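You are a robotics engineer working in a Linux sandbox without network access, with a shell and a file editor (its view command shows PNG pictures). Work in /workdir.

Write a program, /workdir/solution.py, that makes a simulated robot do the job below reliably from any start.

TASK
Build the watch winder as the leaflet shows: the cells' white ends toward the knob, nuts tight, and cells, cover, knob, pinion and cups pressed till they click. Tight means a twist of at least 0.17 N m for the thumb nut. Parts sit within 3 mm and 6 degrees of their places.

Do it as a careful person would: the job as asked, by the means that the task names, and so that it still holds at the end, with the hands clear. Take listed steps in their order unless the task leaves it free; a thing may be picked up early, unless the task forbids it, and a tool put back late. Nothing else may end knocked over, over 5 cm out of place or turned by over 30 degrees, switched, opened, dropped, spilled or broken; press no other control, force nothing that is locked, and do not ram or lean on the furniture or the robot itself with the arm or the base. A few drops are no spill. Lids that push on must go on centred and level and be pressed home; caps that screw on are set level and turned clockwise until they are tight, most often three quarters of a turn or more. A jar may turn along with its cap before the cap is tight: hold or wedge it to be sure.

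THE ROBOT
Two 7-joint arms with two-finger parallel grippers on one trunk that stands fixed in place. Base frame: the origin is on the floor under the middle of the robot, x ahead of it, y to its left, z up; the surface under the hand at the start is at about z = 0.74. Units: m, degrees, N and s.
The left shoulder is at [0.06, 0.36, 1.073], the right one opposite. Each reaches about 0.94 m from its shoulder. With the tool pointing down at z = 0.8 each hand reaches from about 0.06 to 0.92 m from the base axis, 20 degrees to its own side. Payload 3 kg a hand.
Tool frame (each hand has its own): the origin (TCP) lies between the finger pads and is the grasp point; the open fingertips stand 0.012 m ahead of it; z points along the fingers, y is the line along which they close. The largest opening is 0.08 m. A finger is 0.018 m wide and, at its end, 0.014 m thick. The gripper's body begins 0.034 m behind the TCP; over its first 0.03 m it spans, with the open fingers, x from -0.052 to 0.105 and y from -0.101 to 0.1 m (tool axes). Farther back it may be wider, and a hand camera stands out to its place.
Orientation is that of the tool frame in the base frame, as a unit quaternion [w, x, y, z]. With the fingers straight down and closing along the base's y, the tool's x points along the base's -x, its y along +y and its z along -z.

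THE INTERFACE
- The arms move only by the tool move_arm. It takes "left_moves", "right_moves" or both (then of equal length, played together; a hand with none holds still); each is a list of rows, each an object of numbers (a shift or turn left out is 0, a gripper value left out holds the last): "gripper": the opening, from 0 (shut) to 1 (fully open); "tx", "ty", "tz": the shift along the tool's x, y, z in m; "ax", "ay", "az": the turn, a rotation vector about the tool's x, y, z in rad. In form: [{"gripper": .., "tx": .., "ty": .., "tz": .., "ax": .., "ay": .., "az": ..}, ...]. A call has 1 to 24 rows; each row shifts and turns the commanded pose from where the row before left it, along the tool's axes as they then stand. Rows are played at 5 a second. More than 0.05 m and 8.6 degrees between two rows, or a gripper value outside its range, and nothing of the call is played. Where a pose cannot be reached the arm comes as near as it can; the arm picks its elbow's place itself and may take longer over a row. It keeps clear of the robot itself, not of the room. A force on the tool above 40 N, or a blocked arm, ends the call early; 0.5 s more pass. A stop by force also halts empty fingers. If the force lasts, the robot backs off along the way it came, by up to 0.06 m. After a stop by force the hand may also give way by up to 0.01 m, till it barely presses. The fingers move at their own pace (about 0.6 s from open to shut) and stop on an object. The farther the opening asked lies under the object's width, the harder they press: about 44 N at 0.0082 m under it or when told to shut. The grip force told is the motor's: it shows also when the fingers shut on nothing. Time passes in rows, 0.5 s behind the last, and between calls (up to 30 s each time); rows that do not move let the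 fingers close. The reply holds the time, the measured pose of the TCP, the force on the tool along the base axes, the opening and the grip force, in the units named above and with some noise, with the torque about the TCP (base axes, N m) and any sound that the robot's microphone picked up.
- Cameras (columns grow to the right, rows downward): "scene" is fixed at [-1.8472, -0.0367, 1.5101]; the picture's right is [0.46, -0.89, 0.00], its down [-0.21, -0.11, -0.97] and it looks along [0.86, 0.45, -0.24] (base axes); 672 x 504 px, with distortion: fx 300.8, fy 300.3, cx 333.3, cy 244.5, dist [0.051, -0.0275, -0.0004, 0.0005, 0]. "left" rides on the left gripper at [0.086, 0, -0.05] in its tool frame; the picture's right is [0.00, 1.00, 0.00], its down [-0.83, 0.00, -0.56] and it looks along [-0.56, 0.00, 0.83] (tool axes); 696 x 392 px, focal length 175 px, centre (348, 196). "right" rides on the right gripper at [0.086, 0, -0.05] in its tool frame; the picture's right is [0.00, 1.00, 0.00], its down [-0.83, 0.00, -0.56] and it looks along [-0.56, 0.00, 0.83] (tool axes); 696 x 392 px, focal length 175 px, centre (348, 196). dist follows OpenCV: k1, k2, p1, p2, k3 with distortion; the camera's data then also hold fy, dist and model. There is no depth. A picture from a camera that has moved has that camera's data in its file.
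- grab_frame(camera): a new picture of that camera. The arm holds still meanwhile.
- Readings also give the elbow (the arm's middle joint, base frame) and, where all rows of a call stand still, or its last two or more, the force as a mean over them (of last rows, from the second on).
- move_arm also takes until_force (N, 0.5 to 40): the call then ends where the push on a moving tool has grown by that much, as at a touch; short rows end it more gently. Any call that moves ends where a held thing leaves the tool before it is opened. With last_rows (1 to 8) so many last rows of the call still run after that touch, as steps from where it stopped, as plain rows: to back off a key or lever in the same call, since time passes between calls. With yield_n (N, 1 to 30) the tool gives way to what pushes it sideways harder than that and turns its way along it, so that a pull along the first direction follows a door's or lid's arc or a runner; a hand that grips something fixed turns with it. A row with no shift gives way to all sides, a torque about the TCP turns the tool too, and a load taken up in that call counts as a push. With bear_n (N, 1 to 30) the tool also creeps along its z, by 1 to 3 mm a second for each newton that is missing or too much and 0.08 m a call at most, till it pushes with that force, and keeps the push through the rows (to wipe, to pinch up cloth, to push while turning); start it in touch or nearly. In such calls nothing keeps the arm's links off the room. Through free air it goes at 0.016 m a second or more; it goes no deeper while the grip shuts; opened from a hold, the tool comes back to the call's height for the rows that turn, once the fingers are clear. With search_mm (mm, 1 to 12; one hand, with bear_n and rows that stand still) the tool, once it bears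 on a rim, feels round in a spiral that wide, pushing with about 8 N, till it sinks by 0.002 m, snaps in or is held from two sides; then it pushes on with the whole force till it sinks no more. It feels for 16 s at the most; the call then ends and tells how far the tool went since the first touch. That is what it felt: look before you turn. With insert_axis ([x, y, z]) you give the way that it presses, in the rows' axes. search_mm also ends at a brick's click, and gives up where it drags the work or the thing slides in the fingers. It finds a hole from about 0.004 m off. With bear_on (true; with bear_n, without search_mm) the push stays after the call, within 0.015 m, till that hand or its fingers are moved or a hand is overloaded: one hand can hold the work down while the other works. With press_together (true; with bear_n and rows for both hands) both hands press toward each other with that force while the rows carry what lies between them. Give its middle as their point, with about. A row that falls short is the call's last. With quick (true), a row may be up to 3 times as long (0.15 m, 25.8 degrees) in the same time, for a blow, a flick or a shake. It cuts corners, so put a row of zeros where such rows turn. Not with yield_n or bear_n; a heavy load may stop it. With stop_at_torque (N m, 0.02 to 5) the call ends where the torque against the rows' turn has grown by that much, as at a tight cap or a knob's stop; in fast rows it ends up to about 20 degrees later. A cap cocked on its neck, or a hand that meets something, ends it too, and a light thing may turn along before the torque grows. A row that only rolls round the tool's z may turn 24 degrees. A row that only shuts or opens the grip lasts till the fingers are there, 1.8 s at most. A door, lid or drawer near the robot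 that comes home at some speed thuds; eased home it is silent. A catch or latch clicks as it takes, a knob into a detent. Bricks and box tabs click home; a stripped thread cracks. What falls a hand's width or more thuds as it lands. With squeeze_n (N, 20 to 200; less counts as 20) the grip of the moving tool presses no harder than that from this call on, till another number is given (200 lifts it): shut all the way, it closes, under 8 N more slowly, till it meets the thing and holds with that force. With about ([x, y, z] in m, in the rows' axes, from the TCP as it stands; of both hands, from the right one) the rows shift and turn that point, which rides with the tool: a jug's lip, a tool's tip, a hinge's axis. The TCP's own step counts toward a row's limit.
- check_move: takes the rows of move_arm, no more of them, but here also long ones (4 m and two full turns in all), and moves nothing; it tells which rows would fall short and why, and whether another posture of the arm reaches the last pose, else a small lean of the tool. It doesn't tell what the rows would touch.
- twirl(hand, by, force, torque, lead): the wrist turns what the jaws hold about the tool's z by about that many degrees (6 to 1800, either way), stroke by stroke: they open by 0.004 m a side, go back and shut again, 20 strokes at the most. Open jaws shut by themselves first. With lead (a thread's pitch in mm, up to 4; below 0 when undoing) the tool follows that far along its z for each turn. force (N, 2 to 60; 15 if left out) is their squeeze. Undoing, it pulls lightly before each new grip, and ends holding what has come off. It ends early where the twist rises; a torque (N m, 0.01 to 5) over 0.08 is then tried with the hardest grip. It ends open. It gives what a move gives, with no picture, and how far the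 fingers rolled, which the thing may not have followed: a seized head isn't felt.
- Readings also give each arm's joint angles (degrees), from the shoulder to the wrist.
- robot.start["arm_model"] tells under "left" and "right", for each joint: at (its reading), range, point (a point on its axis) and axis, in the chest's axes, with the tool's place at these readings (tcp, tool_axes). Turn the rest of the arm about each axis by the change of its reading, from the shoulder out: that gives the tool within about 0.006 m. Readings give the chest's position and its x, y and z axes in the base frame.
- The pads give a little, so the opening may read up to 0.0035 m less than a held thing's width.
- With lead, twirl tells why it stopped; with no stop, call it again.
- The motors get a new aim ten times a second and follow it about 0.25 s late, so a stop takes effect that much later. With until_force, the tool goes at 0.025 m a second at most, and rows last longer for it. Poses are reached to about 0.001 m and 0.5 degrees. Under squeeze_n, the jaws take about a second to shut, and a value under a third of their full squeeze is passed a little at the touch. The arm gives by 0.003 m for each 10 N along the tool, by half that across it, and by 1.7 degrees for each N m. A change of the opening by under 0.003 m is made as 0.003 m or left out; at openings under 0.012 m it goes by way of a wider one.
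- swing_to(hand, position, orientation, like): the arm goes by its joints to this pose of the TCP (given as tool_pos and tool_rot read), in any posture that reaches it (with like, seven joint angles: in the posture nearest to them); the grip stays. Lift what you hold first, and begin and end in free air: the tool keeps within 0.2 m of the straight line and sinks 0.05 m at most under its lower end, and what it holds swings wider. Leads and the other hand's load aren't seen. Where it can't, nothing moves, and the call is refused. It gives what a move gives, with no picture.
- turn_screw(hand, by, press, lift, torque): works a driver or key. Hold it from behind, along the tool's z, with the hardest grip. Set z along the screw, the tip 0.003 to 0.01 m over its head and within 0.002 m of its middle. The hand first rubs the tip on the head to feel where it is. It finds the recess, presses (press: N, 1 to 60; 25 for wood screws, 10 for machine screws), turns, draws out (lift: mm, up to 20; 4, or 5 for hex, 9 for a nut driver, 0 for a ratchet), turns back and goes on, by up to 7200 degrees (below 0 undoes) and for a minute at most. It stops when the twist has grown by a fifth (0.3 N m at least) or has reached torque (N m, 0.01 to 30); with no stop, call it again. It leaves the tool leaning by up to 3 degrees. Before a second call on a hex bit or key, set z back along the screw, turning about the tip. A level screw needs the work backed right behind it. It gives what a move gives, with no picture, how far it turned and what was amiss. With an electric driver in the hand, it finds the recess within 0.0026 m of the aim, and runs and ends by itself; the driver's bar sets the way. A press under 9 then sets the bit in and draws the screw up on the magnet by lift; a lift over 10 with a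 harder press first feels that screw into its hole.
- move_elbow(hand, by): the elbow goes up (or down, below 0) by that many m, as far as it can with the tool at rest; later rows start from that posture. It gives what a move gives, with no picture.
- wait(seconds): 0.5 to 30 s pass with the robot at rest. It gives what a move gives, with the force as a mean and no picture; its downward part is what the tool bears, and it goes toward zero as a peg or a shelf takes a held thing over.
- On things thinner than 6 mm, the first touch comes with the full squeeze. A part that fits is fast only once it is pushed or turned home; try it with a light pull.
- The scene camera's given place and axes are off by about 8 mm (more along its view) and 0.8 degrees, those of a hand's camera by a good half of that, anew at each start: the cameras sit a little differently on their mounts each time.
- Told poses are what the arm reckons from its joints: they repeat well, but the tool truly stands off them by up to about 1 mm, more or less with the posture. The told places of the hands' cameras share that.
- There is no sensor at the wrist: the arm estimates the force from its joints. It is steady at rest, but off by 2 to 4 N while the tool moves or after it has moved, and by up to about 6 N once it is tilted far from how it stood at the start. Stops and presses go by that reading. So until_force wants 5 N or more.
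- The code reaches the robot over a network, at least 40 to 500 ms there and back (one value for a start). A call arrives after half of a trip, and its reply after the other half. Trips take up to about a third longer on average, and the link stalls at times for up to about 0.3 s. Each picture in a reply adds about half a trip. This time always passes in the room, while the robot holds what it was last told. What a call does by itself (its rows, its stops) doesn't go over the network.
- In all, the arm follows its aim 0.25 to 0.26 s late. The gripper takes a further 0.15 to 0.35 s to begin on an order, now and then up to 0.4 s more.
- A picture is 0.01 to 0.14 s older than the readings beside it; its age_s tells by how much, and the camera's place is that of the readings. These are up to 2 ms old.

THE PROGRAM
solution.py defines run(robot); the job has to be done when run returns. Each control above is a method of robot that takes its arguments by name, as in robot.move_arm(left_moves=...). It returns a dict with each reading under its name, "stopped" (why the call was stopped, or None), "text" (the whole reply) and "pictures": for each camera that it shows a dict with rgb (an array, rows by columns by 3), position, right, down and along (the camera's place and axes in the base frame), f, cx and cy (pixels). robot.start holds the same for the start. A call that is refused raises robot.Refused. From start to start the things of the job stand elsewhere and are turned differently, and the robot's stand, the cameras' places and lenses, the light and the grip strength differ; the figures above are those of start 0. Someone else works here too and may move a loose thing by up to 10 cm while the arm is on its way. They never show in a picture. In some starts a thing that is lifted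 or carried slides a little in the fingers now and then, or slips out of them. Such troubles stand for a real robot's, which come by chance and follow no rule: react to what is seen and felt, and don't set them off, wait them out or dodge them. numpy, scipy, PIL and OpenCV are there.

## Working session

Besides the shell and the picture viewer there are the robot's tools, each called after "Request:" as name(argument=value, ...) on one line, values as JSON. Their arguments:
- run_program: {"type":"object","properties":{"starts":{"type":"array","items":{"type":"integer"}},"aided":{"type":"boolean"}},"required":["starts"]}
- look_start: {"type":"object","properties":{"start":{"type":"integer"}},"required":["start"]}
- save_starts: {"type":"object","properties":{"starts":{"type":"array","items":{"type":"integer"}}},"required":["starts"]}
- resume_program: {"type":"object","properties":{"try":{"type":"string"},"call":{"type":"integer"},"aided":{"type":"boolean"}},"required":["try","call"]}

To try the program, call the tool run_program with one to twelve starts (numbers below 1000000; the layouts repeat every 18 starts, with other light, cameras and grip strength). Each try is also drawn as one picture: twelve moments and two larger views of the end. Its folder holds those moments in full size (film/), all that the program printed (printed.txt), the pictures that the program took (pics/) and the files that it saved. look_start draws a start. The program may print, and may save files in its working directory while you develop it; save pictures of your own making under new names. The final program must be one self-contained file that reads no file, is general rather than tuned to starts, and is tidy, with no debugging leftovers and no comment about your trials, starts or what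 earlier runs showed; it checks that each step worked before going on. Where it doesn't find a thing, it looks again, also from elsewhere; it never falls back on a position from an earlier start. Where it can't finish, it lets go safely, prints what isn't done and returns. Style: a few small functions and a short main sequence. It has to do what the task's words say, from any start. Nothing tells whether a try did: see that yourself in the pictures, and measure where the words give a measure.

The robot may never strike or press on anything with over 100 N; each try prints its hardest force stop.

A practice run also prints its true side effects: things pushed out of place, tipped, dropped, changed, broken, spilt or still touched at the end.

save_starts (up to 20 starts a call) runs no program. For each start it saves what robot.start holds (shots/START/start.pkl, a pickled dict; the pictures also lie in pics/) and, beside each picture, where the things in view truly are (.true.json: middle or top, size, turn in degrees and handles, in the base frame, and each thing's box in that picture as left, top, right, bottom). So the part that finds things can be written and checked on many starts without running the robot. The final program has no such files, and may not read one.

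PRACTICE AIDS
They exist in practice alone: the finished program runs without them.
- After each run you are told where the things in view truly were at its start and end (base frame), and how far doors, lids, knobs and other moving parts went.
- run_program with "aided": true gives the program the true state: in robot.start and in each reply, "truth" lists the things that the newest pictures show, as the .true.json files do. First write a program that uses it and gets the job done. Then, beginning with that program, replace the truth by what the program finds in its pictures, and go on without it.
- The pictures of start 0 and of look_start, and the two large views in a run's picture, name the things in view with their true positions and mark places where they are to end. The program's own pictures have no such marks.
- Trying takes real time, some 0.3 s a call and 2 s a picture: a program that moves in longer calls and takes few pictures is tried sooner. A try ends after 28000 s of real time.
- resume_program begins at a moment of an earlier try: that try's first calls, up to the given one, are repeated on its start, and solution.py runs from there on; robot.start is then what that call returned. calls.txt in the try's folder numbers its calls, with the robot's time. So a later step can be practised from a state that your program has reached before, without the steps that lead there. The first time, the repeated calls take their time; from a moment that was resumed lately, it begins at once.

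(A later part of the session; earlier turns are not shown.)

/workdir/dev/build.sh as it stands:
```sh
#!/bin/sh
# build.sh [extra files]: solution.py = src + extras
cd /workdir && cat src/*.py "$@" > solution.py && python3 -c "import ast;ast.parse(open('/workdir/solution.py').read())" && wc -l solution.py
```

```bash
cd /workdir; cat src/c_search.py src/c_tumble.py
```

```text
# ---------------------------------------------------------------- finding by colour

class Chart:
    """Views laid over each other as if seen from straight above, in colours relative to the table's."""

    def __init__(self, views, table=None, screens=(), low=(0.24, -0.72), high=(1.02, 0.64)):
        self.low, self.high = np.array(low), np.array(high)
        self.layers = {view: weighted_colours(view, table, screens) for view in views}

    def colours(self, height, grid):
        plane = np.array([[grid, 0, self.low[0]], [0, grid, self.low[1]], [0, 0, TABLE + height], [0, 0, 1]])
        total = sum(cv2.warpPerspective(layer, view.lens @ np.linalg.inv(view.camera)[:3] @ plane,
                                        np.int32((self.high - self.low) / grid), flags=cv2.INTER_LINEAR | cv2.WARP_INVERSE_MAP)
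                    for view, layer in self.layers.items())
        return total[..., :3] / (total[..., 3:] + 1e-12), total[..., 3] > 0

    def table(self, grid=3 * MM):
        """The outline of the table top, and the leaflet: it stands where the bare top ends nearest."""
        colours, seen = self.colours(0, grid)
        bare = cv2.morphologyEx(np.uint8(seen & (np.linalg.norm(colours[..., :2], axis=2) < 0.14)), cv2.MORPH_OPEN, np.ones((5, 5)))
        rim = max(cv2.findContours(bare, cv2.RETR_EXTERNAL, cv2.CHAIN_APPROX_NONE)[0], key=cv2.contourArea)[:, 0]
        bulky = cv2.morphologyEx(1 - bare, cv2.MORPH_OPEN, np.ones((55, 55)))
        bulky[:, :int((0.55 - self.low[0]) / grid)] = 0
        across = np.arange(rim[:, 1].min() + 20, rim[:, 1].max() - 20)
        ends = np.column_stack([(bare * (bulky.cumsum(1) == 0)).cumsum(1).argmax(1)[across], across]) * grid + self.low
        rows = int(0.42 / grid)
        foot = ends[np.convolve(ends[:, 0], np.ones(rows), "valid").argmin():][:rows]
        slope, offset = siegelslopes(foot[:, 0], foot[:, 1])
        middle = foot[:, 1].mean()
        leaflet = Thing(LEAFLET, pose((offset + slope * middle, middle, TABLE), -np.degrees(np.arctan(slope))))
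        corners = cv2.boxPoints(cv2.minAreaRect(rim)) * grid + self.low
        return Solid(*[np.insert(corners, 2, z, 1) / MM for z in (0, 2)], edges=""), leaflet

    def matches(self, kind, claimed, count):
        """The best places for a kind outside the claimed things, with a rim of bare table round it, as scores and things."""
        grid = 1.5 * MM if kind.round else np.clip(kind.size / 20, 3 * MM, 5 * MM)
        height = kind.middle[2] if kind.tilt else kind.patches[0][1].corners[-1, 2]
        colours = self.colours(height, grid)[0] * kind.stress
        planes, energy = cv2.split(colours), (colours ** 2).sum(2)
        best, turn = np.zeros((2, *energy.shape), np.float32)
        for yaw in np.arange(0, 1 if kind.round else kind.period, np.degrees(2 * grid / kind.size)):
            paint, mask = template(kind, yaw, grid)
            paint = paint * kind.stress
            overlap = sum(cv2.filter2D(plane, -1, paint[..., c]) for c, plane in enumerate(planes))
            score = 2 * overlap / ((paint ** 2).sum() + cv2.filter2D(energy, -1, mask))
            turn[score > best], best = yaw, np.maximum(best, score)
        for _ in range(count):
            for thing in claimed:
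                hull = cv2.convexHull(np.int32((carry(thing.pose, thing.kind.corners)[:, :2] - self.low) / grid))
                cv2.polylines(cv2.fillConvexPoly(best, hull, 0), [hull], True, 0, int(np.ptp(kind.corners[:, :2], 0).min() * 0.8 / grid))
            row, column = np.unravel_index(best.argmax(), best.shape)
            place = *(self.low + grid * np.array([column, row])), TABLE + max(0, height - kind.height)
            claimed = [Thing(kind, pose(place, turn[row, column]))]
            yield best[row, column], claimed[0]

    def nearest(self, thing):
        """The views of one camera that show a thing best."""
        views = sorted(self.layers, key=lambda view: np.linalg.norm(view.camera[:3, 3] - thing.place)
                       - view.frames(view.project(thing.place), 20))
        return [view for view in views[:4 if len(views) < 5 else 2] if view.arm is views[0].arm]

    def find(self, kind, claimed, count, least=0.25):
        """Up to so many things of a kind that match by their colours and by their edges."""
        rated = [(score * measure(thing, self.nearest(thing), reaches=(5, 3, 2, 1.5)), thing)
                 for score, thing in list(self.matches(kind, claimed, count + 4))]
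        return [thing for rating, thing in sorted(rated, key=lambda pair: -pair[0])[:count] if rating > least]

    def guesses(self, kind, claimed):
        """Fits of a kind in each of its postures at the likeliest places on the table, as ratings and things."""
        rock = 2 * kind.long
        for spot in [spot for posture in kind.postures for _, spot in self.matches(posture, claimed, 3)]:
            for trial in [trial for height in {TABLE, spot.place[2]} for trial in turns_of(spot.kind, at_height(spot.pose, height))]:
                views = self.nearest(trial)
                if trial.kind.long:
                    measure(trial, views, claimed, (16, 12, 8, 5, 3))
                refine([trial], views, (4, 4, rock, rock, rock, 0 if trial.kind.round else 10), claimed, (8, 5, 3, 2, 1.5))
                if trial.place[2] > TABLE - 3 * MM and not any(trial.touches(other, -3 * MM) for other in claimed):
                    yield evidence(trial, views, claimed), trial


def turns_of(kind, place):
    """A thing that lies on its side in all its turns about its middle; any other just as it is placed."""
    middle = pose(kind.middle * (1, 1, 0))
    return [Thing(kind, place @ middle @ pose(yaw=yaw) @ np.linalg.inv(middle)) for yaw in range(0, kind.period if kind.tilt % 180 else 1, 20)]


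def weighted_colours(view, table, screens):
    """A view's colours times their weights, and the weights: highest straight under the camera."""
    eye = view.camera[:3, 3]
    pixels = np.indices(view.image.shape[:2])[::-1].transpose(1, 2, 0)
    rays = unit(np.insert(pixels, 2, 1, 2) @ (view.camera[:3, :3] @ np.linalg.inv(view.lens)).T)
    weight = np.float32(np.clip(-rays[..., 2], 0, 1) ** 10 / (eye[2] - TABLE) ** 2)
    if table:
        weight *= table.holds(eye + rays * (TABLE - eye[2]) / np.minimum(rays[..., 2:], -0.01), -12 * MM)
    for thing in (view.hand, *screens):
        for solid in thing.kind.solids:
            points = carry(thing.pose, solid.cloud)
            points = points[(points - eye) @ view.camera[:3, 2] > 0.01]
            if len(points):
                hull = cv2.convexHull(np.int32(view.project(points).round()))
                cv2.polylines(cv2.fillConvexPoly(weight, hull, 0), [hull], True, 0, 4)
    spots = view.project(list(itertools.product(np.arange(0.5, 0.85, 0.01), np.arange(-0.55, 0.5, 0.01), [TABLE])))
    spots = spots[np.argsort(-sample(weight, spots[None])[0] * view.frames(spots))[:1200]]
    colours = np.log(np.float32(view.image) + 8)
    colours -= np.median(sample(colours, spots[None])[0], 0)
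    return np.dstack([colours @ np.float32([[1, 0, 1 / 3], [-1, 1, 1 / 3], [0, -1, 1 / 3]]) * weight[..., None], weight])


def template(kind, yaw, grid):
    """A kind's colours from above, and a mask of it with a rim."""
    half = int(kind.size / grid) + 5
    paint = np.zeros((8 * half + 4, 8 * half + 4, 4), np.float32)
    for colour, solid in kind.patches:
        corners = carry(pose(yaw=yaw), solid.corners)[:, :2] / grid * 4 + 4 * half + 1.5
        cv2.fillConvexPoly(paint, cv2.convexHull(np.int32(corners * 16)), (*colour, 1), shift=4)
    paint = cv2.resize(paint, None, fx=0.25, fy=0.25, interpolation=cv2.INTER_AREA)
    return paint[..., :3], np.float32(cv2.distanceTransform(np.uint8(paint[..., 3] < 0.5), cv2.DIST_L2, 3) <= 4)


def turn_to_front(base, views):
    """Turns the base end for end if its fittings are seen that way round."""
    nearest = sorted(views, key=lambda view: np.linalg.norm(view.camera[:3, 3] - base.place))[:3]
    base.pose = max((base.pose, base.pose @ pose(yaw=180)), key=lambda place: measure(Thing(FITTINGS, place), nearest, reaches=(1.5,)))


@lru_cache
def dial_patterns():
    """A dial's hands, name and hour marks at 2 px to the mm, one column for each degree of turn."""
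    strokes = [((0, 0), (10.9, 7.1), 1), ((0, 0), (-7, 4.3), 1.2), ((-3.5, 5.7), (3.5, 5.7), 0.6),
               *[(12.7 * spoke, 16 * spoke, 0.6) for spoke in circle(2)[::2]]]
    inside, columns = np.hypot(*np.indices((65, 65)) - 32) < 31, []
    for yaw in range(360):
        paint = np.zeros((260, 260), np.float32)
        for *ends, strength in strokes:
            cv2.line(paint, *np.int32((ends @ pose(yaw=yaw)[:2, :2].T * 8 + 129.5) * 16), strength, 5, shift=4)
        paint = cv2.GaussianBlur(cv2.resize(paint, (65, 65), interpolation=cv2.INTER_AREA), (0, 0), 1.2)
        paint -= cv2.GaussianBlur(paint, (0, 0), 4)
        columns.append(((paint - paint[inside].mean()) * inside).ravel())
    return np.transpose(columns)


def turn_to_crown(watch, views, lead=0.14):
    """Sets a watch's x toward its crown, if by the fine lines on its dial one turn has that lead over all others; tells whether it has."""
    across, scores = (np.indices((71, 71))[::-1].transpose(1, 2, 0) - 35) / 2, 0
    for view in views:
        grey = sample(view.image, view.project(carry(watch.pose, np.insert(across, 2, 37, 2) * MM))).sum(2)
        lines = (grey - median_filter(grey, 13)) * (1 if watch.kind is SILVER_WATCH else -1)
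        lines = np.tanh(lines / (2 * lines[np.linalg.norm(across, axis=2) < 15.5].std() + 4))
        scores += (sliding_window_view(lines, (65, 65)).reshape(49, -1) @ dial_patterns()).max(0)
    yaw = scores.argmax()
    clear = scores[yaw] - scores[abs(wrap(np.arange(360) - yaw)) > 15].max() > lead * max(scores[yaw], 7)
    watch.pose = watch.pose @ pose(yaw=yaw * clear)
    return clear


# ---------------------------------------------------------------- finding a part in any pose

def cues(view, layer, known, blur):
    """Per pixel: the colour, and the edges that known things do not explain, as vectors at twice their angle."""
    slopes = cv2.Sobel(view.image, cv2.CV_32F, 1, 0) + 1j * cv2.Sobel(view.image, cv2.CV_32F, 0, 1)
    edges, free = (slopes ** 2).sum(2), np.uint8(layer[..., 3] > 0)
    for column, row in np.vstack([outline(thing, view, known)[1] for thing in known]).round().astype(int):
        cv2.circle(free, (column, row), 2, 0, -1)
    edges *= free / (abs(edges) + 80 ** 2) * blur
    return cv2.GaussianBlur(np.dstack([layer[..., :3] / (layer[..., 3:] + 1e-30), edges.real, edges.imag]), (0, 0), blur)


def likeness(kind, turns, middles, pictures):
    """How well a kind's colours and outline agree with the pictures of cues, for many poses at once."""
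    edges, inner = kind.edges, (kind.cloud[::len(kind.cloud) // 30 + 1] - kind.middle) * 0.75
    paint = np.tile(kind.patches[0][0], (len(inner), 1))
    for colour, solid in kind.patches:
        paint[solid.holds(inner + kind.middle, 0)] = colour
    paint, total = paint * kind.stress, 0
    for view, picture in pictures.items():
        def read(pixels):
            columns, rows = np.moveaxis(np.int32(np.clip(pixels + 0.5, 0, np.array(picture.shape[1::-1]) - 1)), -1, 0)
            return picture[rows, columns] * view.frames(pixels)[..., None]
        colours = read(view.project(inner @ turns.transpose(0, 2, 1) + middles[:, None]))[..., :3] * kind.stress
        match = 2 * (colours * paint).sum(2) / (colours ** 2 + paint ** 2).sum(2)
        eyes = np.einsum("nji,nj->ni", turns, view.camera[:3, 3] - middles) + kind.middle
        first, second = (eyes @ normals.T > (edges[:, :3] * normals).sum(1) for normals in (edges[:, 6:9], edges[:, 9:12]))
        shown = np.flatnonzero((first ^ second) | (first & (edges[:, 12] > 0)))
        trial, point = np.divmod(shown[::len(shown) // (40 * len(turns)) + 1], len(edges))
        start, end = (view.project(np.einsum("nij,nj->ni", turns[trial], edges[point, :3] + step * edges[point, 3:6] - kind.middle) + middles[trial])
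                      for step in (0, 1e-4))
        along = (unit(end - start) @ (1, -1j)) ** 2
        total += 0.5 * (np.maximum(match, 0) ** 4).mean(1) - np.bincount(trial, (read(start)[:, 3:] @ (1, 1j) * along).real, len(turns)) / 40
    return total


def resting_heights(points, places, known, grid=2 * MM):
    """How high each set of points has to be lifted to lie on the table or on the known things."""
    relief = np.full((800, 800), TABLE, np.float32)
    for corners in sorted((carry(thing.pose, solid.corners) for thing in known for solid in thing.kind.solids), key=lambda c: c[:, 2].max()):
        cv2.fillConvexPoly(relief, cv2.convexHull(np.int32(corners[:, :2] / grid + (0, 400))), corners[:, 2].max())
    columns, rows = np.moveaxis(np.int32((points[..., :2] + places[:, None]) / grid + (0, 400)) % 800, -1, 0)
    return (relief[rows, columns] - points[..., 2]).max(1)


def tumble(chart, kind, known, count=30000):
    """The likeliest of many poses in which a kind could lie within a chart: strewn at random, then improved by small steps."""
    chance, half = np.random.default_rng(), count // 2
    postures = Rotation.from_matrix(chance.choice([posture.turn[:3, :3] @ kind.turn[:3, :3].T for posture in kind.upright.postures], count))
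    slopes = Rotation.from_rotvec(chance.normal(0, np.repeat((0.1, 0.6), half)[:, None], (count, 3)))
    turns = (Rotation.from_rotvec(chance.uniform(0, (0, 0, 2 * np.pi), (count, 3))) * slopes * postures).as_matrix()
    places = chance.uniform(chart.low, chart.high, (count, 2))
    points = (kind.cloud[::len(kind.cloud) // 100 + 1] - kind.middle) @ turns.transpose(0, 2, 1)
    middles = np.column_stack([places, resting_heights(points, places, known) - chance.exponential(2 * MM, count)])
    for keep, blur, step in ((400, 4, 3 * MM), (100, 2.5, 1.5 * MM), (30, 1.5, 0.7 * MM)):
        pictures = {view: cues(view, layer, known, blur) for view, layer in chart.layers.items()}
        scores = likeness(kind, turns, middles, pictures)
        turns, middles, scores = (values[np.argsort(-scores)[:keep]] for values in (turns, middles, scores))
        for _ in range(60):
            spins = Rotation.from_rotvec(chance.normal(0, step / np.hypot(*np.ptp(kind.corners, 0)[[[1, 0, 0], [2, 2, 1]]]) * 2, (keep, 3)))
            tried = turns @ spins.as_matrix(), middles + chance.normal(0, step, (keep, 3))
            rated = likeness(kind, *tried, pictures)
            better = rated > scores
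            turns[better], middles[better], scores[better] = tried[0][better], tried[1][better], rated[better]
    return [in_posture(Thing(kind, pose(middle - turn @ kind.middle, turn=turn))) for turn, middle in zip(turns, middles)]


def rests_among(thing, known):
    """Whether a thing lies on the table or on others, and in none of them."""
    low = carry(thing.pose, thing.kind.corners)[:, 2].min() - TABLE
    return ((low < 3 * MM or any(thing.touches(other, 3 * MM) for other in known))
            and low > -3 * MM and not any(thing.touches(other, -3 * MM) for other in known))


def evidence_in_clutter(thing, views, known):
    """The evidence for a thing, with a little play in each view, less what the best of many chance fits would get."""
    total = 0
    for view in views:
        trial = copy(thing)
        refine([trial], [view], (0.3, 0.3, 0.3, 0, 0, 0), known, (2.5, 1.5))
        total += evidence(trial, [view], known)
    return total - 4 * np.sqrt(sum(len(outline(thing, view, known)[0]) for view in views))
```

```bash
cd /workdir; dev/build.sh dev/log.py; python3 -m pyflakes solution.py 2>&1 | head; awk 'length>140' src/*.py | wc -l; awk 'length>120' src/*.py | wc -l; df -h /workdir | tail -1
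```

```text
1795 solution.py
python3.13: No module named pyflakes
12
80
/dev/vda        252G   22G   60G  27% /
```

Request:
run_program(starts=[160,161,162,163,164,165,166,167,168,169,170,171], aided=true)

```text
start 160: the program ran to its end; ended at 1285 s after 907 calls; force stops 0; side effects: none; picture: runs/041_start160/film.png
truly, at the start (base frame, m): winder base middle [0.51, -0.115, 0.775], turned 92.0 degrees; motor middle [0.608, 0.137, 0.759], turned -22.0 degrees; small gear middle [0.329, 0.206, 0.747], turned -76.0 degrees; large gear middle [0.631, 0.353, 0.756], turned -141.0 degrees; spacer middle [0.493, 0.48, 0.754], turned 82.0 degrees; small gear middle [0.331, 0.106, 0.747], turned 28.0 degrees; large gear middle [0.625, 0.239, 0.756], turned 171.0 degrees; spacer middle [0.335, 0.278, 0.754], turned 110.0 degrees; brass bridge middle [0.374, -0.053, 0.757], turned -74.0 degrees; gold watch middle [0.586, -0.299, 0.758], turned 24.0 degrees; silver watch middle [0.636, -0.096, 0.758], turned -66.0 degrees; cell middle [0.474, 0.386, 0.747], turned -32.0 degrees; cell middle [0.462, 0.166, 0.747], turned 34.0 degrees; cell cover middle [0.506, 0.286, 0.75], turned -97.0 degrees; red pinion middle [0.406, 0.387, 0.747], turned 59.0 degrees; thumb nut middle [0.334, -0.234, 0.747], turned -1.0 degrees
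truly, at the end (base frame, m): winder base middle [0.507, -0.133, 0.775], turned 82.0 degrees; motor middle [0.488, -0.129, 0.767], turned -98.0 degrees; small gear middle [0.485, -0.147, 0.783], turned -118.0 degrees; large gear middle [0.495, -0.078, 0.792], turned 153.0 degrees; spacer middle [0.502, -0.033, 0.776], turned 8.0 degrees; small gear middle [0.49, -0.112, 0.783], turned 15.0 degrees; large gear middle [0.48, -0.181, 0.792], turned 129.0 degrees; spacer middle [0.473, -0.227, 0.776], turned 55.0 degrees; brass bridge middle [0.487, -0.13, 0.794], turned -98.0 degrees; gold watch middle [0.479, -0.181, 0.83], turned 82.0 degrees; silver watch middle [0.494, -0.078, 0.83], turned 84.0 degrees; cell cover middle [0.545, -0.138, 0.773], turned -98.0 degrees; red pinion middle [0.488, -0.129, 0.782], turned 6.0 degrees; thumb nut middle [0.473, -0.227, 0.803], turned -12.0 degrees; watch cup middle [0.495, -0.078, 0.813], turned 135.0 degrees; thumb nut middle [0.502, -0.033, 0.803], turned 152.0 degrees
The watch winder is built.

start 161: the program ran to its end; ended at 1615 s after 996 calls; force stops 0; side effects: none; picture: runs/041_start161/film.png
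truly, at the start (base frame, m): winder base middle [0.787, -0.193, 0.775], turned -80.0 degrees; motor middle [0.924, 0.169, 0.759], turned -122.0 degrees; small gear middle [0.622, -0.095, 0.747], turned -120.0 degrees; large gear middle [0.835, 0.107, 0.756], turned 41.0 degrees; spacer middle [0.669, 0.201, 0.754], turned -39.0 degrees; small gear middle [0.701, 0.107, 0.747], turned 66.0 degrees; large gear middle [0.577, 0.261, 0.756], turned -73.0 degrees; spacer middle [0.619, 0.184, 0.754], turned 25.0 degrees; brass bridge middle [0.53, -0.113, 0.757], turned -90.0 degrees; gold watch middle [0.553, -0.524, 0.758], turned -42.0 degrees; silver watch middle [0.785, -0.545, 0.758], turned -177.0 degrees; cell middle [0.528, 0.206, 0.747], turned 7.0 degrees; cell middle [0.708, -0.003, 0.747], turned -11.0 degrees; cell cover middle [0.744, 0.303, 0.75], turned 46.0 degrees; red pinion middle [0.493, 0.281, 0.747], turned -10.0 degrees; thumb nut middle [0.583, -0.31, 0.747], turned 170.0 degrees
truly, at the end (base frame, m): winder base middle [0.787, -0.193, 0.775], turned -80.0 degrees; motor middle [0.807, -0.19, 0.767], turned -80.0 degrees; spacer middle [0.789, -0.093, 0.776], turned -33.0 degrees; large gear middle [0.797, -0.139, 0.792], turned -63.0 degrees; spacer middle [0.824, -0.286, 0.776], turned 33.0 degrees; brass bridge middle [0.807, -0.19, 0.794], turned -80.0 degrees; gold watch middle [0.797, -0.138, 0.83], turned -80.0 degrees; cell cover middle [0.749, -0.2, 0.773], turned 100.0 degrees; thumb nut middle [0.824, -0.286, 0.803], turned -149.0 degrees; watch cup middle [0.816, -0.241, 0.813], turned -6.0 degrees; thumb nut middle [0.789, -0.093, 0.803], turned -144.0 degrees; watch cup middle [0.797, -0.139, 0.813], turned 77.0 degrees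; speed knob middle [0.765, -0.285, 0.77], turned -130.0 degrees; cooling coil middle [0.58, 0.78, 0.782], turned -90.0 degrees
The watch winder is built.

start 162: the program ran to its end; ended at 2156 s after 1239 calls; force stops 0; side effects: none; picture: runs/041_start162/film.png
truly, at the start (base frame, m): winder base middle [0.734, -0.092, 0.775], turned -3.0 degrees; motor middle [0.567, 0.404, 0.759], turned -148.0 degrees; small gear middle [0.799, 0.18, 0.747], turned 75.0 degrees; large gear middle [0.615, 0.145, 0.756], turned 5.0 degrees; spacer middle [0.665, 0.271, 0.754], turned 48.0 degrees; small gear middle [0.485, 0.216, 0.747], turned 93.0 degrees; large gear middle [0.861, 0.376, 0.756], turned -44.0 degrees; spacer middle [0.596, 0.209, 0.754], turned -27.0 degrees; brass bridge middle [0.523, -0.037, 0.757], turned -89.0 degrees; gold watch middle [0.724, -0.333, 0.758], turned -140.0 degrees; silver watch middle [0.789, -0.22, 0.758], turned -177.0 degrees; cell middle [0.785, 0.374, 0.747], turned -129.0 degrees; cell middle [0.735, 0.134, 0.747], turned -7.0 degrees; cell cover middle [0.494, 0.376, 0.75], turned 111.0 degrees; red pinion middle [0.725, 0.202, 0.747], turned -119.0 degrees; thumb nut middle [0.831, -0.283, 0.747], turned -54.0 degrees
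truly, at the end (base frame, m): winder base middle [0.685, -0.112, 0.775], turned -2.0 degrees; motor middle [0.685, -0.092, 0.767], turned 178.0 degrees; large gear middle [0.737, -0.094, 0.792], turned -87.0 degrees; spacer middle [0.588, -0.089, 0.776], turned 105.0 degrees; large gear middle [0.634, -0.09, 0.792], turned 58.0 degrees; spacer middle [0.783, -0.096, 0.776], turned 21.0 degrees; brass bridge middle [0.686, -0.092, 0.794], turned 178.0 degrees; gold watch middle [0.634, -0.09, 0.83], turned -3.0 degrees; silver watch middle [0.737, -0.094, 0.83], turned -2.0 degrees; cell cover middle [0.683, -0.15, 0.773], turned -2.0 degrees; thumb nut middle [0.588, -0.088, 0.803], turned -126.0 degrees; watch cup middle [0.737, -0.094, 0.813], turned 122.0 degrees; thumb nut middle [0.783, -0.096, 0.803], turned -100.0 degrees; watch cup middle [0.634, -0.09, 0.813], turned 28.0 degrees; speed knob middle [0.769, -0.154, 0.77], turned -164.0 degrees
Attempt 1: the large gear slipped out of the fingers.
Attempt 1: the spacer slipped out of the fingers.
Attempt 1: the gold watch does not go in.
The watch winder is built.

start 163: the program ran to its end; ended at 1376 s after 865 calls; force stops 0; side effects: none; picture: runs/041_start163/film.png
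truly, at the start (base frame, m): winder base middle [0.656, -0.024, 0.775], turned -98.0 degrees; motor middle [0.596, 0.284, 0.759], turned -85.0 degrees; small gear middle [0.616, 0.157, 0.747], turned 136.0 degrees; large gear middle [0.81, 0.112, 0.756], turned 15.0 degrees; spacer middle [0.477, 0.098, 0.754], turned 154.0 degrees; small gear middle [0.576, 0.416, 0.747], turned 31.0 degrees; large gear middle [0.512, 0.41, 0.756], turned 129.0 degrees; spacer middle [0.755, 0.121, 0.754], turned -95.0 degrees; brass bridge middle [0.535, -0.03, 0.757], turned -90.0 degrees; gold watch middle [0.807, -0.05, 0.758], turned 118.0 degrees; silver watch middle [0.792, -0.252, 0.758], turned -68.0 degrees; cell middle [0.679, 0.382, 0.747], turned 10.0 degrees; cell middle [0.54, 0.327, 0.747], turned -11.0 degrees; cell cover middle [0.706, 0.22, 0.75], turned -73.0 degrees; red pinion middle [0.649, 0.278, 0.747], turned 163.0 degrees; thumb nut middle [0.831, -0.122, 0.747], turned -52.0 degrees
truly, at the end (base frame, m): winder base middle [0.653, -0.024, 0.775], turned -98.0 degrees; motor middle [0.673, -0.027, 0.767], turned -98.0 degrees; small gear middle [0.67, -0.045, 0.783], turned 101.0 degrees; large gear middle [0.68, 0.025, 0.792], turned 8.0 degrees; spacer middle [0.658, -0.124, 0.776], turned 147.0 degrees; small gear middle [0.675, -0.009, 0.783], turned -27.0 degrees; large gear middle [0.665, -0.078, 0.792], turned 82.0 degrees; brass bridge middle [0.673, -0.027, 0.794], turned -98.0 degrees; gold watch middle [0.681, 0.025, 0.83], turned -97.0 degrees; silver watch middle [0.665, -0.078, 0.83], turned -98.0 degrees; cell cover middle [0.615, -0.019, 0.773], turned -98.0 degrees; red pinion middle [0.673, -0.027, 0.782], turned 125.0 degrees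; thumb nut middle [0.687, 0.07, 0.803], turned 15.0 degrees; watch cup middle [0.68, 0.025, 0.813], turned -139.0 degrees; thumb nut middle [0.659, -0.124, 0.803], turned -132.0 degrees; watch cup middle [0.665, -0.078, 0.813], turned -161.0 degrees
The watch winder is built.

start 164: the program ran to its end; ended at 1242 s after 823 calls; force stops 0; side effects: none; picture: runs/041_start164/film.png
truly, at the start (base frame, m): winder base middle [0.612, -0.042, 0.775], turned -84.0 degrees; motor middle [0.438, 0.026, 0.759], turned -161.0 degrees; small gear middle [0.673, 0.229, 0.747], turned 69.0 degrees; large gear middle [0.758, 0.018, 0.756], turned -153.0 degrees; spacer middle [0.496, 0.406, 0.754], turned 119.0 degrees; small gear middle [0.664, 0.472, 0.747], turned 89.0 degrees; large gear middle [0.448, 0.282, 0.756], turned 53.0 degrees; spacer middle [0.629, 0.338, 0.754], turned -25.0 degrees; brass bridge middle [0.5, -0.075, 0.757], turned -88.0 degrees; gold watch middle [0.664, -0.227, 0.758], turned -22.0 degrees; silver watch middle [0.497, -0.269, 0.758], turned -152.0 degrees; cell middle [0.662, 0.291, 0.747], turned 34.0 degrees; cell middle [0.436, 0.067, 0.747], turned 0.0 degrees; cell cover middle [0.745, 0.234, 0.75], turned 84.0 degrees; red pinion middle [0.584, 0.139, 0.747], turned -163.0 degrees; thumb nut middle [0.593, -0.301, 0.747], turned 145.0 degrees
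truly, at the end (base frame, m): winder base middle [0.612, -0.042, 0.775], turned -85.0 degrees; motor middle [0.632, -0.041, 0.767], turned -85.0 degrees; small gear middle [0.63, -0.023, 0.783], turned 45.0 degrees; large gear middle [0.627, 0.011, 0.792], turned -156.0 degrees; spacer middle [0.623, 0.057, 0.776], turned 79.0 degrees; small gear middle [0.634, -0.059, 0.783], turned 31.0 degrees; large gear middle [0.637, -0.092, 0.792], turned 23.0 degrees; spacer middle [0.641, -0.139, 0.776], turned -67.0 degrees; brass bridge middle [0.632, -0.04, 0.794], turned -85.0 degrees; gold watch middle [0.626, 0.011, 0.83], turned -84.0 degrees; silver watch middle [0.637, -0.092, 0.83], turned -85.0 degrees; cell cover middle [0.574, -0.046, 0.773], turned 95.0 degrees; red pinion middle [0.632, -0.041, 0.782], turned -172.0 degrees; thumb nut middle [0.641, -0.138, 0.803], turned 172.0 degrees; watch cup middle [0.637, -0.092, 0.813], turned 174.0 degrees; thumb nut middle [0.623, 0.057, 0.803], turned 117.0 degrees
The watch winder is built.

start 165: the program ran to its end; ended at 1565 s after 884 calls; force stops 0; side effects: none; picture: runs/041_start165/film.png
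truly, at the start (base frame, m): winder base middle [0.578, -0.262, 0.775], turned -12.0 degrees; motor middle [0.318, -0.014, 0.759], turned 167.0 degrees; small gear middle [0.552, -0.088, 0.747], turned 140.0 degrees; large gear middle [0.516, 0.031, 0.756], turned -19.0 degrees; spacer middle [0.452, 0.047, 0.754], turned 54.0 degrees; small gear middle [0.465, 0.233, 0.747], turned 145.0 degrees; large gear middle [0.391, 0.174, 0.756], turned 19.0 degrees; spacer middle [0.582, 0.187, 0.754], turned -32.0 degrees; brass bridge middle [0.373, -0.18, 0.757], turned -86.0 degrees; gold watch middle [0.521, -0.576, 0.758], turned 38.0 degrees; silver watch middle [0.762, -0.459, 0.758], turned 16.0 degrees; cell middle [0.735, 0.112, 0.747], turned 111.0 degrees; cell middle [0.468, -0.143, 0.747], turned 171.0 degrees; cell cover middle [0.382, 0.331, 0.75], turned 138.0 degrees; red pinion middle [0.59, 0.12, 0.747], turned -83.0 degrees; thumb nut middle [0.523, -0.37, 0.747], turned 168.0 degrees
truly, at the end (base frame, m): winder base middle [0.577, -0.263, 0.775], turned -12.0 degrees; motor middle [0.581, -0.244, 0.767], turned -12.0 degrees; small gear middle [0.599, -0.247, 0.783], turned 54.0 degrees; large gear middle [0.632, -0.254, 0.792], turned -120.0 degrees; spacer middle [0.676, -0.264, 0.776], turned -50.0 degrees; small gear middle [0.563, -0.24, 0.783], turned 28.0 degrees; large gear middle [0.53, -0.232, 0.792], turned -98.0 degrees; spacer middle [0.485, -0.223, 0.776], turned -133.0 degrees; brass bridge middle [0.581, -0.243, 0.794], turned 168.0 degrees; gold watch middle [0.53, -0.233, 0.83], turned -12.0 degrees; silver watch middle [0.631, -0.254, 0.83], turned -12.0 degrees; cell cover middle [0.569, -0.3, 0.773], turned -12.0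 degrees; thumb nut middle [0.485, -0.223, 0.803], turned 95.0 degrees; watch cup middle [0.632, -0.254, 0.813], turned 154.0 degrees; thumb nut middle [0.677, -0.264, 0.803], turned 70.0 degrees; watch cup middle [0.53, -0.232, 0.813], turned 116.0 degrees
The watch winder is built.

start 166: the program ran to its end; ended at 2426 s after 1305 calls; force stops 0; side effects: none; picture: runs/041_start166/film.png
truly, at the start (base frame, m): winder base middle [0.724, -0.105, 0.775], turned -163.0 degrees; motor middle [0.7, 0.18, 0.759], turned 71.0 degrees; small gear middle [0.693, 0.017, 0.747], turned -67.0 degrees; large gear middle [0.591, 0.374, 0.756], turned -88.0 degrees; spacer middle [0.783, 0.133, 0.754], turned 71.0 degrees; small gear middle [0.724, 0.347, 0.747], turned -160.0 degrees; large gear middle [0.498, 0.249, 0.756], turned 73.0 degrees; spacer middle [0.837, 0.042, 0.754], turned -107.0 degrees; brass bridge middle [0.54, -0.099, 0.757], turned -97.0 degrees; gold watch middle [0.512, -0.421, 0.758], turned 178.0 degrees; silver watch middle [0.785, -0.345, 0.758], turned 159.0 degrees; cell middle [0.656, 0.229, 0.747], turned -157.0 degrees; cell middle [0.485, 0.144, 0.747], turned -116.0 degrees; cell cover middle [0.592, 0.228, 0.75], turned -85.0 degrees; red pinion middle [0.615, 0.124, 0.747], turned 62.0 degrees; thumb nut middle [0.872, -0.296, 0.747], turned -128.0 degrees
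truly, at the end (base frame, m): winder base middle [0.705, -0.144, 0.775], turned 177.0 degrees; motor middle [0.704, -0.165, 0.767], turned -3.0 degrees; small gear middle [0.686, -0.164, 0.783], turned -146.0 degrees; large gear middle [0.756, -0.167, 0.792], turned 156.0 degrees; spacer middle [0.605, -0.16, 0.776], turned 132.0 degrees; small gear middle [0.722, -0.165, 0.783], turned 77.0 degrees; large gear middle [0.652, -0.162, 0.792], turned -40.0 degrees; spacer middle [0.801, -0.168, 0.776], turned -129.0 degrees; brass bridge middle [0.645, 0.049, 0.743], turned -90.0 degrees; gold watch middle [0.512, -0.421, 0.758], turned 178.0 degrees; cell cover middle [0.706, -0.106, 0.773], turned 177.0 degrees; red pinion middle [0.704, -0.165, 0.782], turned -29.0 degrees; watch cup middle [0.591, -0.435, 0.754], turned -93.0 degrees; thumb nut middle [0.732, -0.252, 0.747], turned 178.0 degrees; watch cup middle [0.586, -0.277, 0.754], turned 54.0 degrees; speed knob middle [0.62, -0.102, 0.77], turned -20.0 degrees
Attempt 1: the base is not where it was.
Attempt 2: the base is not where it was.
Attempt 3: the base is not where it was.
Attempt 4: the base is not where it was.
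Attempt 5: the base is not where it was.
Attempt 6: the base is not where it was.
Attempt 7: the base is not where it was.
Attempt 8: the base is not where it was.
Attempt 9: the base is not where it was.
Attempt 10: the base is not where it was.
Stopped: the attempts are used up. Not fitted: bridge, thumb nut, thumb nut, cup, cup, gold watch, silver watch.

start 167: the program ran to its end; ended at 1287 s after 868 calls; force stops 0; side effects: none; picture: runs/041_start167/film.png
truly, at the start (base frame, m): winder base middle [0.647, -0.077, 0.775], turned -88.0 degrees; motor middle [0.638, 0.248, 0.759], turned 71.0 degrees; small gear middle [0.776, 0.329, 0.747], turned -106.0 degrees; large gear middle [0.852, 0.325, 0.756], turned 81.0 degrees; spacer middle [0.712, 0.19, 0.754], turned -54.0 degrees; small gear middle [0.693, 0.336, 0.747], turned -126.0 degrees; large gear middle [0.562, 0.42, 0.756], turned -94.0 degrees; spacer middle [0.482, 0.122, 0.754], turned 20.0 degrees; brass bridge middle [0.492, -0.032, 0.757], turned -90.0 degrees; gold watch middle [0.755, -0.514, 0.758], turned -32.0 degrees; silver watch middle [0.785, -0.408, 0.758], turned -35.0 degrees; cell middle [0.769, 0.075, 0.747], turned -45.0 degrees; cell middle [0.807, -0.149, 0.747], turned 48.0 degrees; cell cover middle [0.532, 0.295, 0.75], turned -112.0 degrees; red pinion middle [0.775, -0.067, 0.747], turned 105.0 degrees; thumb nut middle [0.635, -0.307, 0.747], turned -63.0 degrees
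truly, at the end (base frame, m): winder base middle [0.646, -0.077, 0.775], turned -87.0 degrees; motor middle [0.666, -0.076, 0.767], turned 93.0 degrees; small gear middle [0.665, -0.058, 0.783], turned -151.0 degrees; large gear middle [0.663, -0.024, 0.792], turned 38.0 degrees; spacer middle [0.661, 0.021, 0.776], turned -81.0 degrees; small gear middle [0.667, -0.094, 0.783], turned -167.0 degrees; large gear middle [0.668, -0.128, 0.792], turned -135.0 degrees; spacer middle [0.67, -0.174, 0.776], turned 20.0 degrees; brass bridge middle [0.666, -0.076, 0.794], turned -87.0 degrees; gold watch middle [0.663, -0.025, 0.83], turned -88.0 degrees; silver watch middle [0.667, -0.128, 0.83], turned -87.0 degrees; cell cover middle [0.608, -0.079, 0.773], turned -87.0 degrees; red pinion middle [0.666, -0.076, 0.782], turned 137.0 degrees; thumb nut middle [0.67, -0.174, 0.803], turned -32.0 degrees; watch cup middle [0.663, -0.024, 0.813], turned -133.0 degrees; thumb nut middle [0.661, 0.022, 0.803], turned -38.0 degrees
The watch winder is built.

start 168: the program ran to its end; ended at 1681 s after 937 calls; force stops 0; side effects: none; picture: runs/041_start168/film.png
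truly, at the start (base frame, m): winder base middle [0.677, -0.019, 0.775], turned -89.0 degrees; motor middle [0.49, -0.18, 0.759], turned 2.0 degrees; small gear middle [0.822, 0.022, 0.747], turned 164.0 degrees; large gear middle [0.783, -0.041, 0.756], turned -2.0 degrees; spacer middle [0.812, 0.277, 0.754], turned 6.0 degrees; small gear middle [0.498, 0.274, 0.747], turned -96.0 degrees; large gear middle [0.665, 0.284, 0.756], turned 58.0 degrees; spacer middle [0.585, 0.162, 0.754], turned -145.0 degrees; brass bridge middle [0.531, -0.016, 0.757], turned -87.0 degrees; gold watch middle [0.722, -0.247, 0.758], turned 170.0 degrees; silver watch middle [0.83, -0.291, 0.758], turned 132.0 degrees; cell middle [0.651, 0.445, 0.747], turned 35.0 degrees; cell middle [0.529, 0.402, 0.747], turned 51.0 degrees; cell cover middle [0.772, 0.183, 0.75], turned -112.0 degrees; red pinion middle [0.797, 0.089, 0.747], turned -67.0 degrees; thumb nut middle [0.588, -0.385, 0.747], turned -112.0 degrees
truly, at the end (base frame, m): winder base middle [0.676, -0.02, 0.775], turned -89.0 degrees; motor middle [0.697, -0.02, 0.767], turned 91.0 degrees; large gear middle [0.695, 0.032, 0.792], turned -53.0 degrees; spacer middle [0.695, 0.079, 0.776], turned -42.0 degrees; large gear middle [0.697, -0.072, 0.792], turned 19.0 degrees; spacer middle [0.698, -0.118, 0.776], turned -142.0 degrees; brass bridge middle [0.697, -0.019, 0.794], turned -89.0 degrees; gold watch middle [0.695, 0.032, 0.83], turned -89.0 degrees; silver watch middle [0.698, -0.072, 0.83], turned -89.0 degrees; cell cover middle [0.638, -0.021, 0.773], turned -89.0 degrees; thumb nut middle [0.698, -0.117, 0.803], turned -85.0 degrees; watch cup middle [0.697, -0.072, 0.813], turned -104.0 degrees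; thumb nut middle [0.694, 0.079, 0.803], turned -46.0 degrees; watch cup middle [0.695, 0.032, 0.813], turned -58.0 degrees; speed knob middle [0.64, -0.106, 0.77], turned -172.0 degrees
Attempt 1: the bridge slipped out of the fingers.
The watch winder is built.

start 169: the program ran to its end; ended at 3812 s after 1667 calls; force stops 0; side effects: none; picture: runs/041_start169/film.png
truly, at the start (base frame, m): winder base middle [0.783, 0.021, 0.775], turned -17.0 degrees; motor middle [0.726, 0.281, 0.759], turned -29.0 degrees; small gear middle [0.545, 0.117, 0.747], turned -156.0 degrees; large gear middle [0.552, 0.262, 0.756], turned 46.0 degrees; spacer middle [0.68, 0.276, 0.754], turned 95.0 degrees; small gear middle [0.624, 0.253, 0.747], turned 15.0 degrees; large gear middle [0.703, 0.155, 0.756], turned 44.0 degrees; spacer middle [0.728, 0.221, 0.754], turned -11.0 degrees; brass bridge middle [0.614, -0.073, 0.757], turned -89.0 degrees; gold watch middle [0.711, -0.188, 0.758], turned 140.0 degrees; silver watch middle [0.694, -0.323, 0.758], turned -39.0 degrees; cell middle [0.894, 0.395, 0.747], turned 177.0 degrees; cell middle [0.542, 0.049, 0.747], turned 171.0 degrees; cell cover middle [0.598, 0.397, 0.75], turned -81.0 degrees; red pinion middle [0.527, 0.202, 0.747], turned -78.0 degrees; thumb nut middle [0.565, -0.511, 0.747], turned -157.0 degrees
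truly, at the end (base frame, m): winder base middle [0.724, -0.023, 0.775], turned -68.0 degrees; motor middle [0.742, -0.016, 0.767], turned -68.0 degrees; small gear middle [0.749, -0.032, 0.783], turned -132.0 degrees; large gear middle [0.722, 0.032, 0.792], turned 40.0 degrees; spacer middle [0.704, 0.075, 0.776], turned -22.0 degrees; small gear middle [0.735, 0.001, 0.783], turned 7.0 degrees; large gear middle [0.762, -0.064, 0.792], turned 77.0 degrees; spacer middle [0.78, -0.106, 0.776], turned 9.0 degrees; brass bridge middle [0.743, -0.015, 0.794], turned -68.0 degrees; gold watch middle [0.711, -0.188, 0.758], turned 140.0 degrees; silver watch middle [0.694, -0.323, 0.758], turned -39.0 degrees; cell cover middle [0.689, -0.038, 0.773], turned -67.0 degrees; red pinion middle [0.742, -0.016, 0.782], turned -87.0 degrees; thumb nut middle [0.78, -0.106, 0.803], turned -94.0 degrees; watch cup middle [0.811, -0.22, 0.754], turned -35.0 degrees; watch cup middle [0.678, -0.416, 0.754], turned -105.0 degrees
Attempt 1: the cover slipped out of the fingers.
Attempt 1: the spacer slipped out of the fingers.
Attempt 1: the thumb nut slipped out of the fingers.
Attempt 2: the thumb nut is not to be seen.
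Attempt 3: the thumb nut is not to be seen.
Attempt 4: the thumb nut is not to be seen.
Attempt 5: no hand can bring the thumb nut nearer.
Attempt 6: the thumb nut is not to be seen.
Attempt 7: the thumb nut is not to be seen.
Attempt 8: the thumb nut is not where it was.
Attempt 9: the thumb nut is not to be seen.
Attempt 10: the thumb nut is not to be seen.
Stopped: the attempts are used up. Not fitted: thumb nut, cup, cup, gold watch, silver watch.

start 170: the program ran to its end; ended at 1332 s after 811 calls; force stops 0; side effects: none; picture: runs/041_start170/film.png
truly, at the start (base frame, m): winder base middle [0.567, -0.13, 0.775], turned -95.0 degrees; motor middle [0.396, 0.296, 0.759], turned -134.0 degrees; small gear middle [0.73, 0.408, 0.747], turned 84.0 degrees; large gear middle [0.576, 0.092, 0.756], turned 43.0 degrees; spacer middle [0.527, 0.158, 0.754], turned 14.0 degrees; small gear middle [0.595, 0.277, 0.747], turned -152.0 degrees; large gear middle [0.52, 0.264, 0.756], turned 98.0 degrees; spacer middle [0.519, 0.195, 0.754], turned 131.0 degrees; brass bridge middle [0.444, -0.1, 0.757], turned -95.0 degrees; gold watch middle [0.704, -0.083, 0.758], turned -138.0 degrees; silver watch middle [0.537, -0.323, 0.758], turned -53.0 degrees; cell middle [0.673, 0.103, 0.747], turned 39.0 degrees; cell middle [0.692, 0.04, 0.747], turned 13.0 degrees; cell cover middle [0.455, 0.295, 0.75], turned -90.0 degrees; red pinion middle [0.626, 0.15, 0.747], turned -20.0 degrees; thumb nut middle [0.386, 0.023, 0.747], turned -164.0 degrees
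truly, at the end (base frame, m): winder base middle [0.563, -0.13, 0.775], turned -96.0 degrees; motor middle [0.583, -0.132, 0.767], turned -96.0 degrees; small gear middle [0.584, -0.114, 0.783], turned 32.0 degrees; large gear middle [0.578, -0.184, 0.792], turned 38.0 degrees; spacer middle [0.573, -0.23, 0.776], turned 9.0 degrees; small gear middle [0.581, -0.15, 0.783], turned 172.0 degrees; large gear middle [0.588, -0.08, 0.792], turned 61.0 degrees; brass bridge middle [0.583, -0.132, 0.794], turned -96.0 degrees; gold watch middle [0.588, -0.081, 0.83], turned -95.0 degrees; silver watch middle [0.577, -0.184, 0.83], turned -95.0 degrees; cell cover middle [0.525, -0.126, 0.773], turned -96.0 degrees; red pinion middle [0.583, -0.132, 0.782], turned -54.0 degrees; thumb nut middle [0.573, -0.229, 0.803], turned 170.0 degrees; watch cup middle [0.588, -0.08, 0.813], turned 167.0 degrees; watch cup middle [0.578, -0.184, 0.813], turned -50.0 degrees; speed knob middle [0.517, -0.212, 0.77], turned 160.0 degrees
The watch winder is built.

start 171: the program ran to its end; ended at 1323 s after 849 calls; force stops 1, the hardest at 40 N; side effects: none; picture: runs/041_start171/film.png
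truly, at the start (base frame, m): winder base middle [0.625, -0.181, 0.775], turned -102.0 degrees; motor middle [0.525, 0.182, 0.759], turned -46.0 degrees; small gear middle [0.341, 0.071, 0.747], turned -110.0 degrees; large gear middle [0.592, 0.149, 0.756], turned -114.0 degrees; spacer middle [0.564, 0.024, 0.754], turned -140.0 degrees; small gear middle [0.598, -0.028, 0.747], turned -153.0 degrees; large gear middle [0.665, 0.059, 0.756], turned -41.0 degrees; spacer middle [0.583, 0.277, 0.754], turned -2.0 degrees; brass bridge middle [0.362, -0.108, 0.757], turned -91.0 degrees; gold watch middle [0.457, -0.49, 0.758], turned 11.0 degrees; silver watch middle [0.556, -0.461, 0.758], turned -127.0 degrees; cell middle [0.729, 0.209, 0.747], turned -44.0 degrees; cell middle [0.449, 0.093, 0.747], turned 98.0 degrees; cell cover middle [0.391, 0.256, 0.75], turned -132.0 degrees; red pinion middle [0.501, -0.079, 0.747], turned -16.0 degrees; thumb nut middle [0.346, -0.524, 0.747], turned 179.0 degrees
truly, at the end (base frame, m): winder base middle [0.615, -0.181, 0.775], turned -92.0 degrees; motor middle [0.636, -0.181, 0.767], turned -92.0 degrees; small gear middle [0.635, -0.199, 0.783], turned -123.0 degrees; large gear middle [0.637, -0.129, 0.792], turned -116.0 degrees; spacer middle [0.633, -0.279, 0.776], turned -137.0 degrees; large gear middle [0.634, -0.233, 0.792], turned 17.0 degrees; spacer middle [0.638, -0.083, 0.776], turned -34.0 degrees; brass bridge middle [0.636, -0.181, 0.794], turned -91.0 degrees; gold watch middle [0.636, -0.129, 0.83], turned -92.0 degrees; silver watch middle [0.634, -0.234, 0.83], turned -92.0 degrees; cell cover middle [0.577, -0.18, 0.773], turned -92.0 degrees; red pinion middle [0.636, -0.181, 0.782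], turned -2.0 degrees; thumb nut middle [0.638, -0.083, 0.803], turned -127.0 degrees; watch cup middle [0.637, -0.129, 0.813], turned -128.0 degrees; thumb nut middle [0.633, -0.279, 0.803], turned 147.0 degrees; watch cup middle [0.634, -0.233, 0.813], turned -23.0 degrees
The watch winder is built.
```

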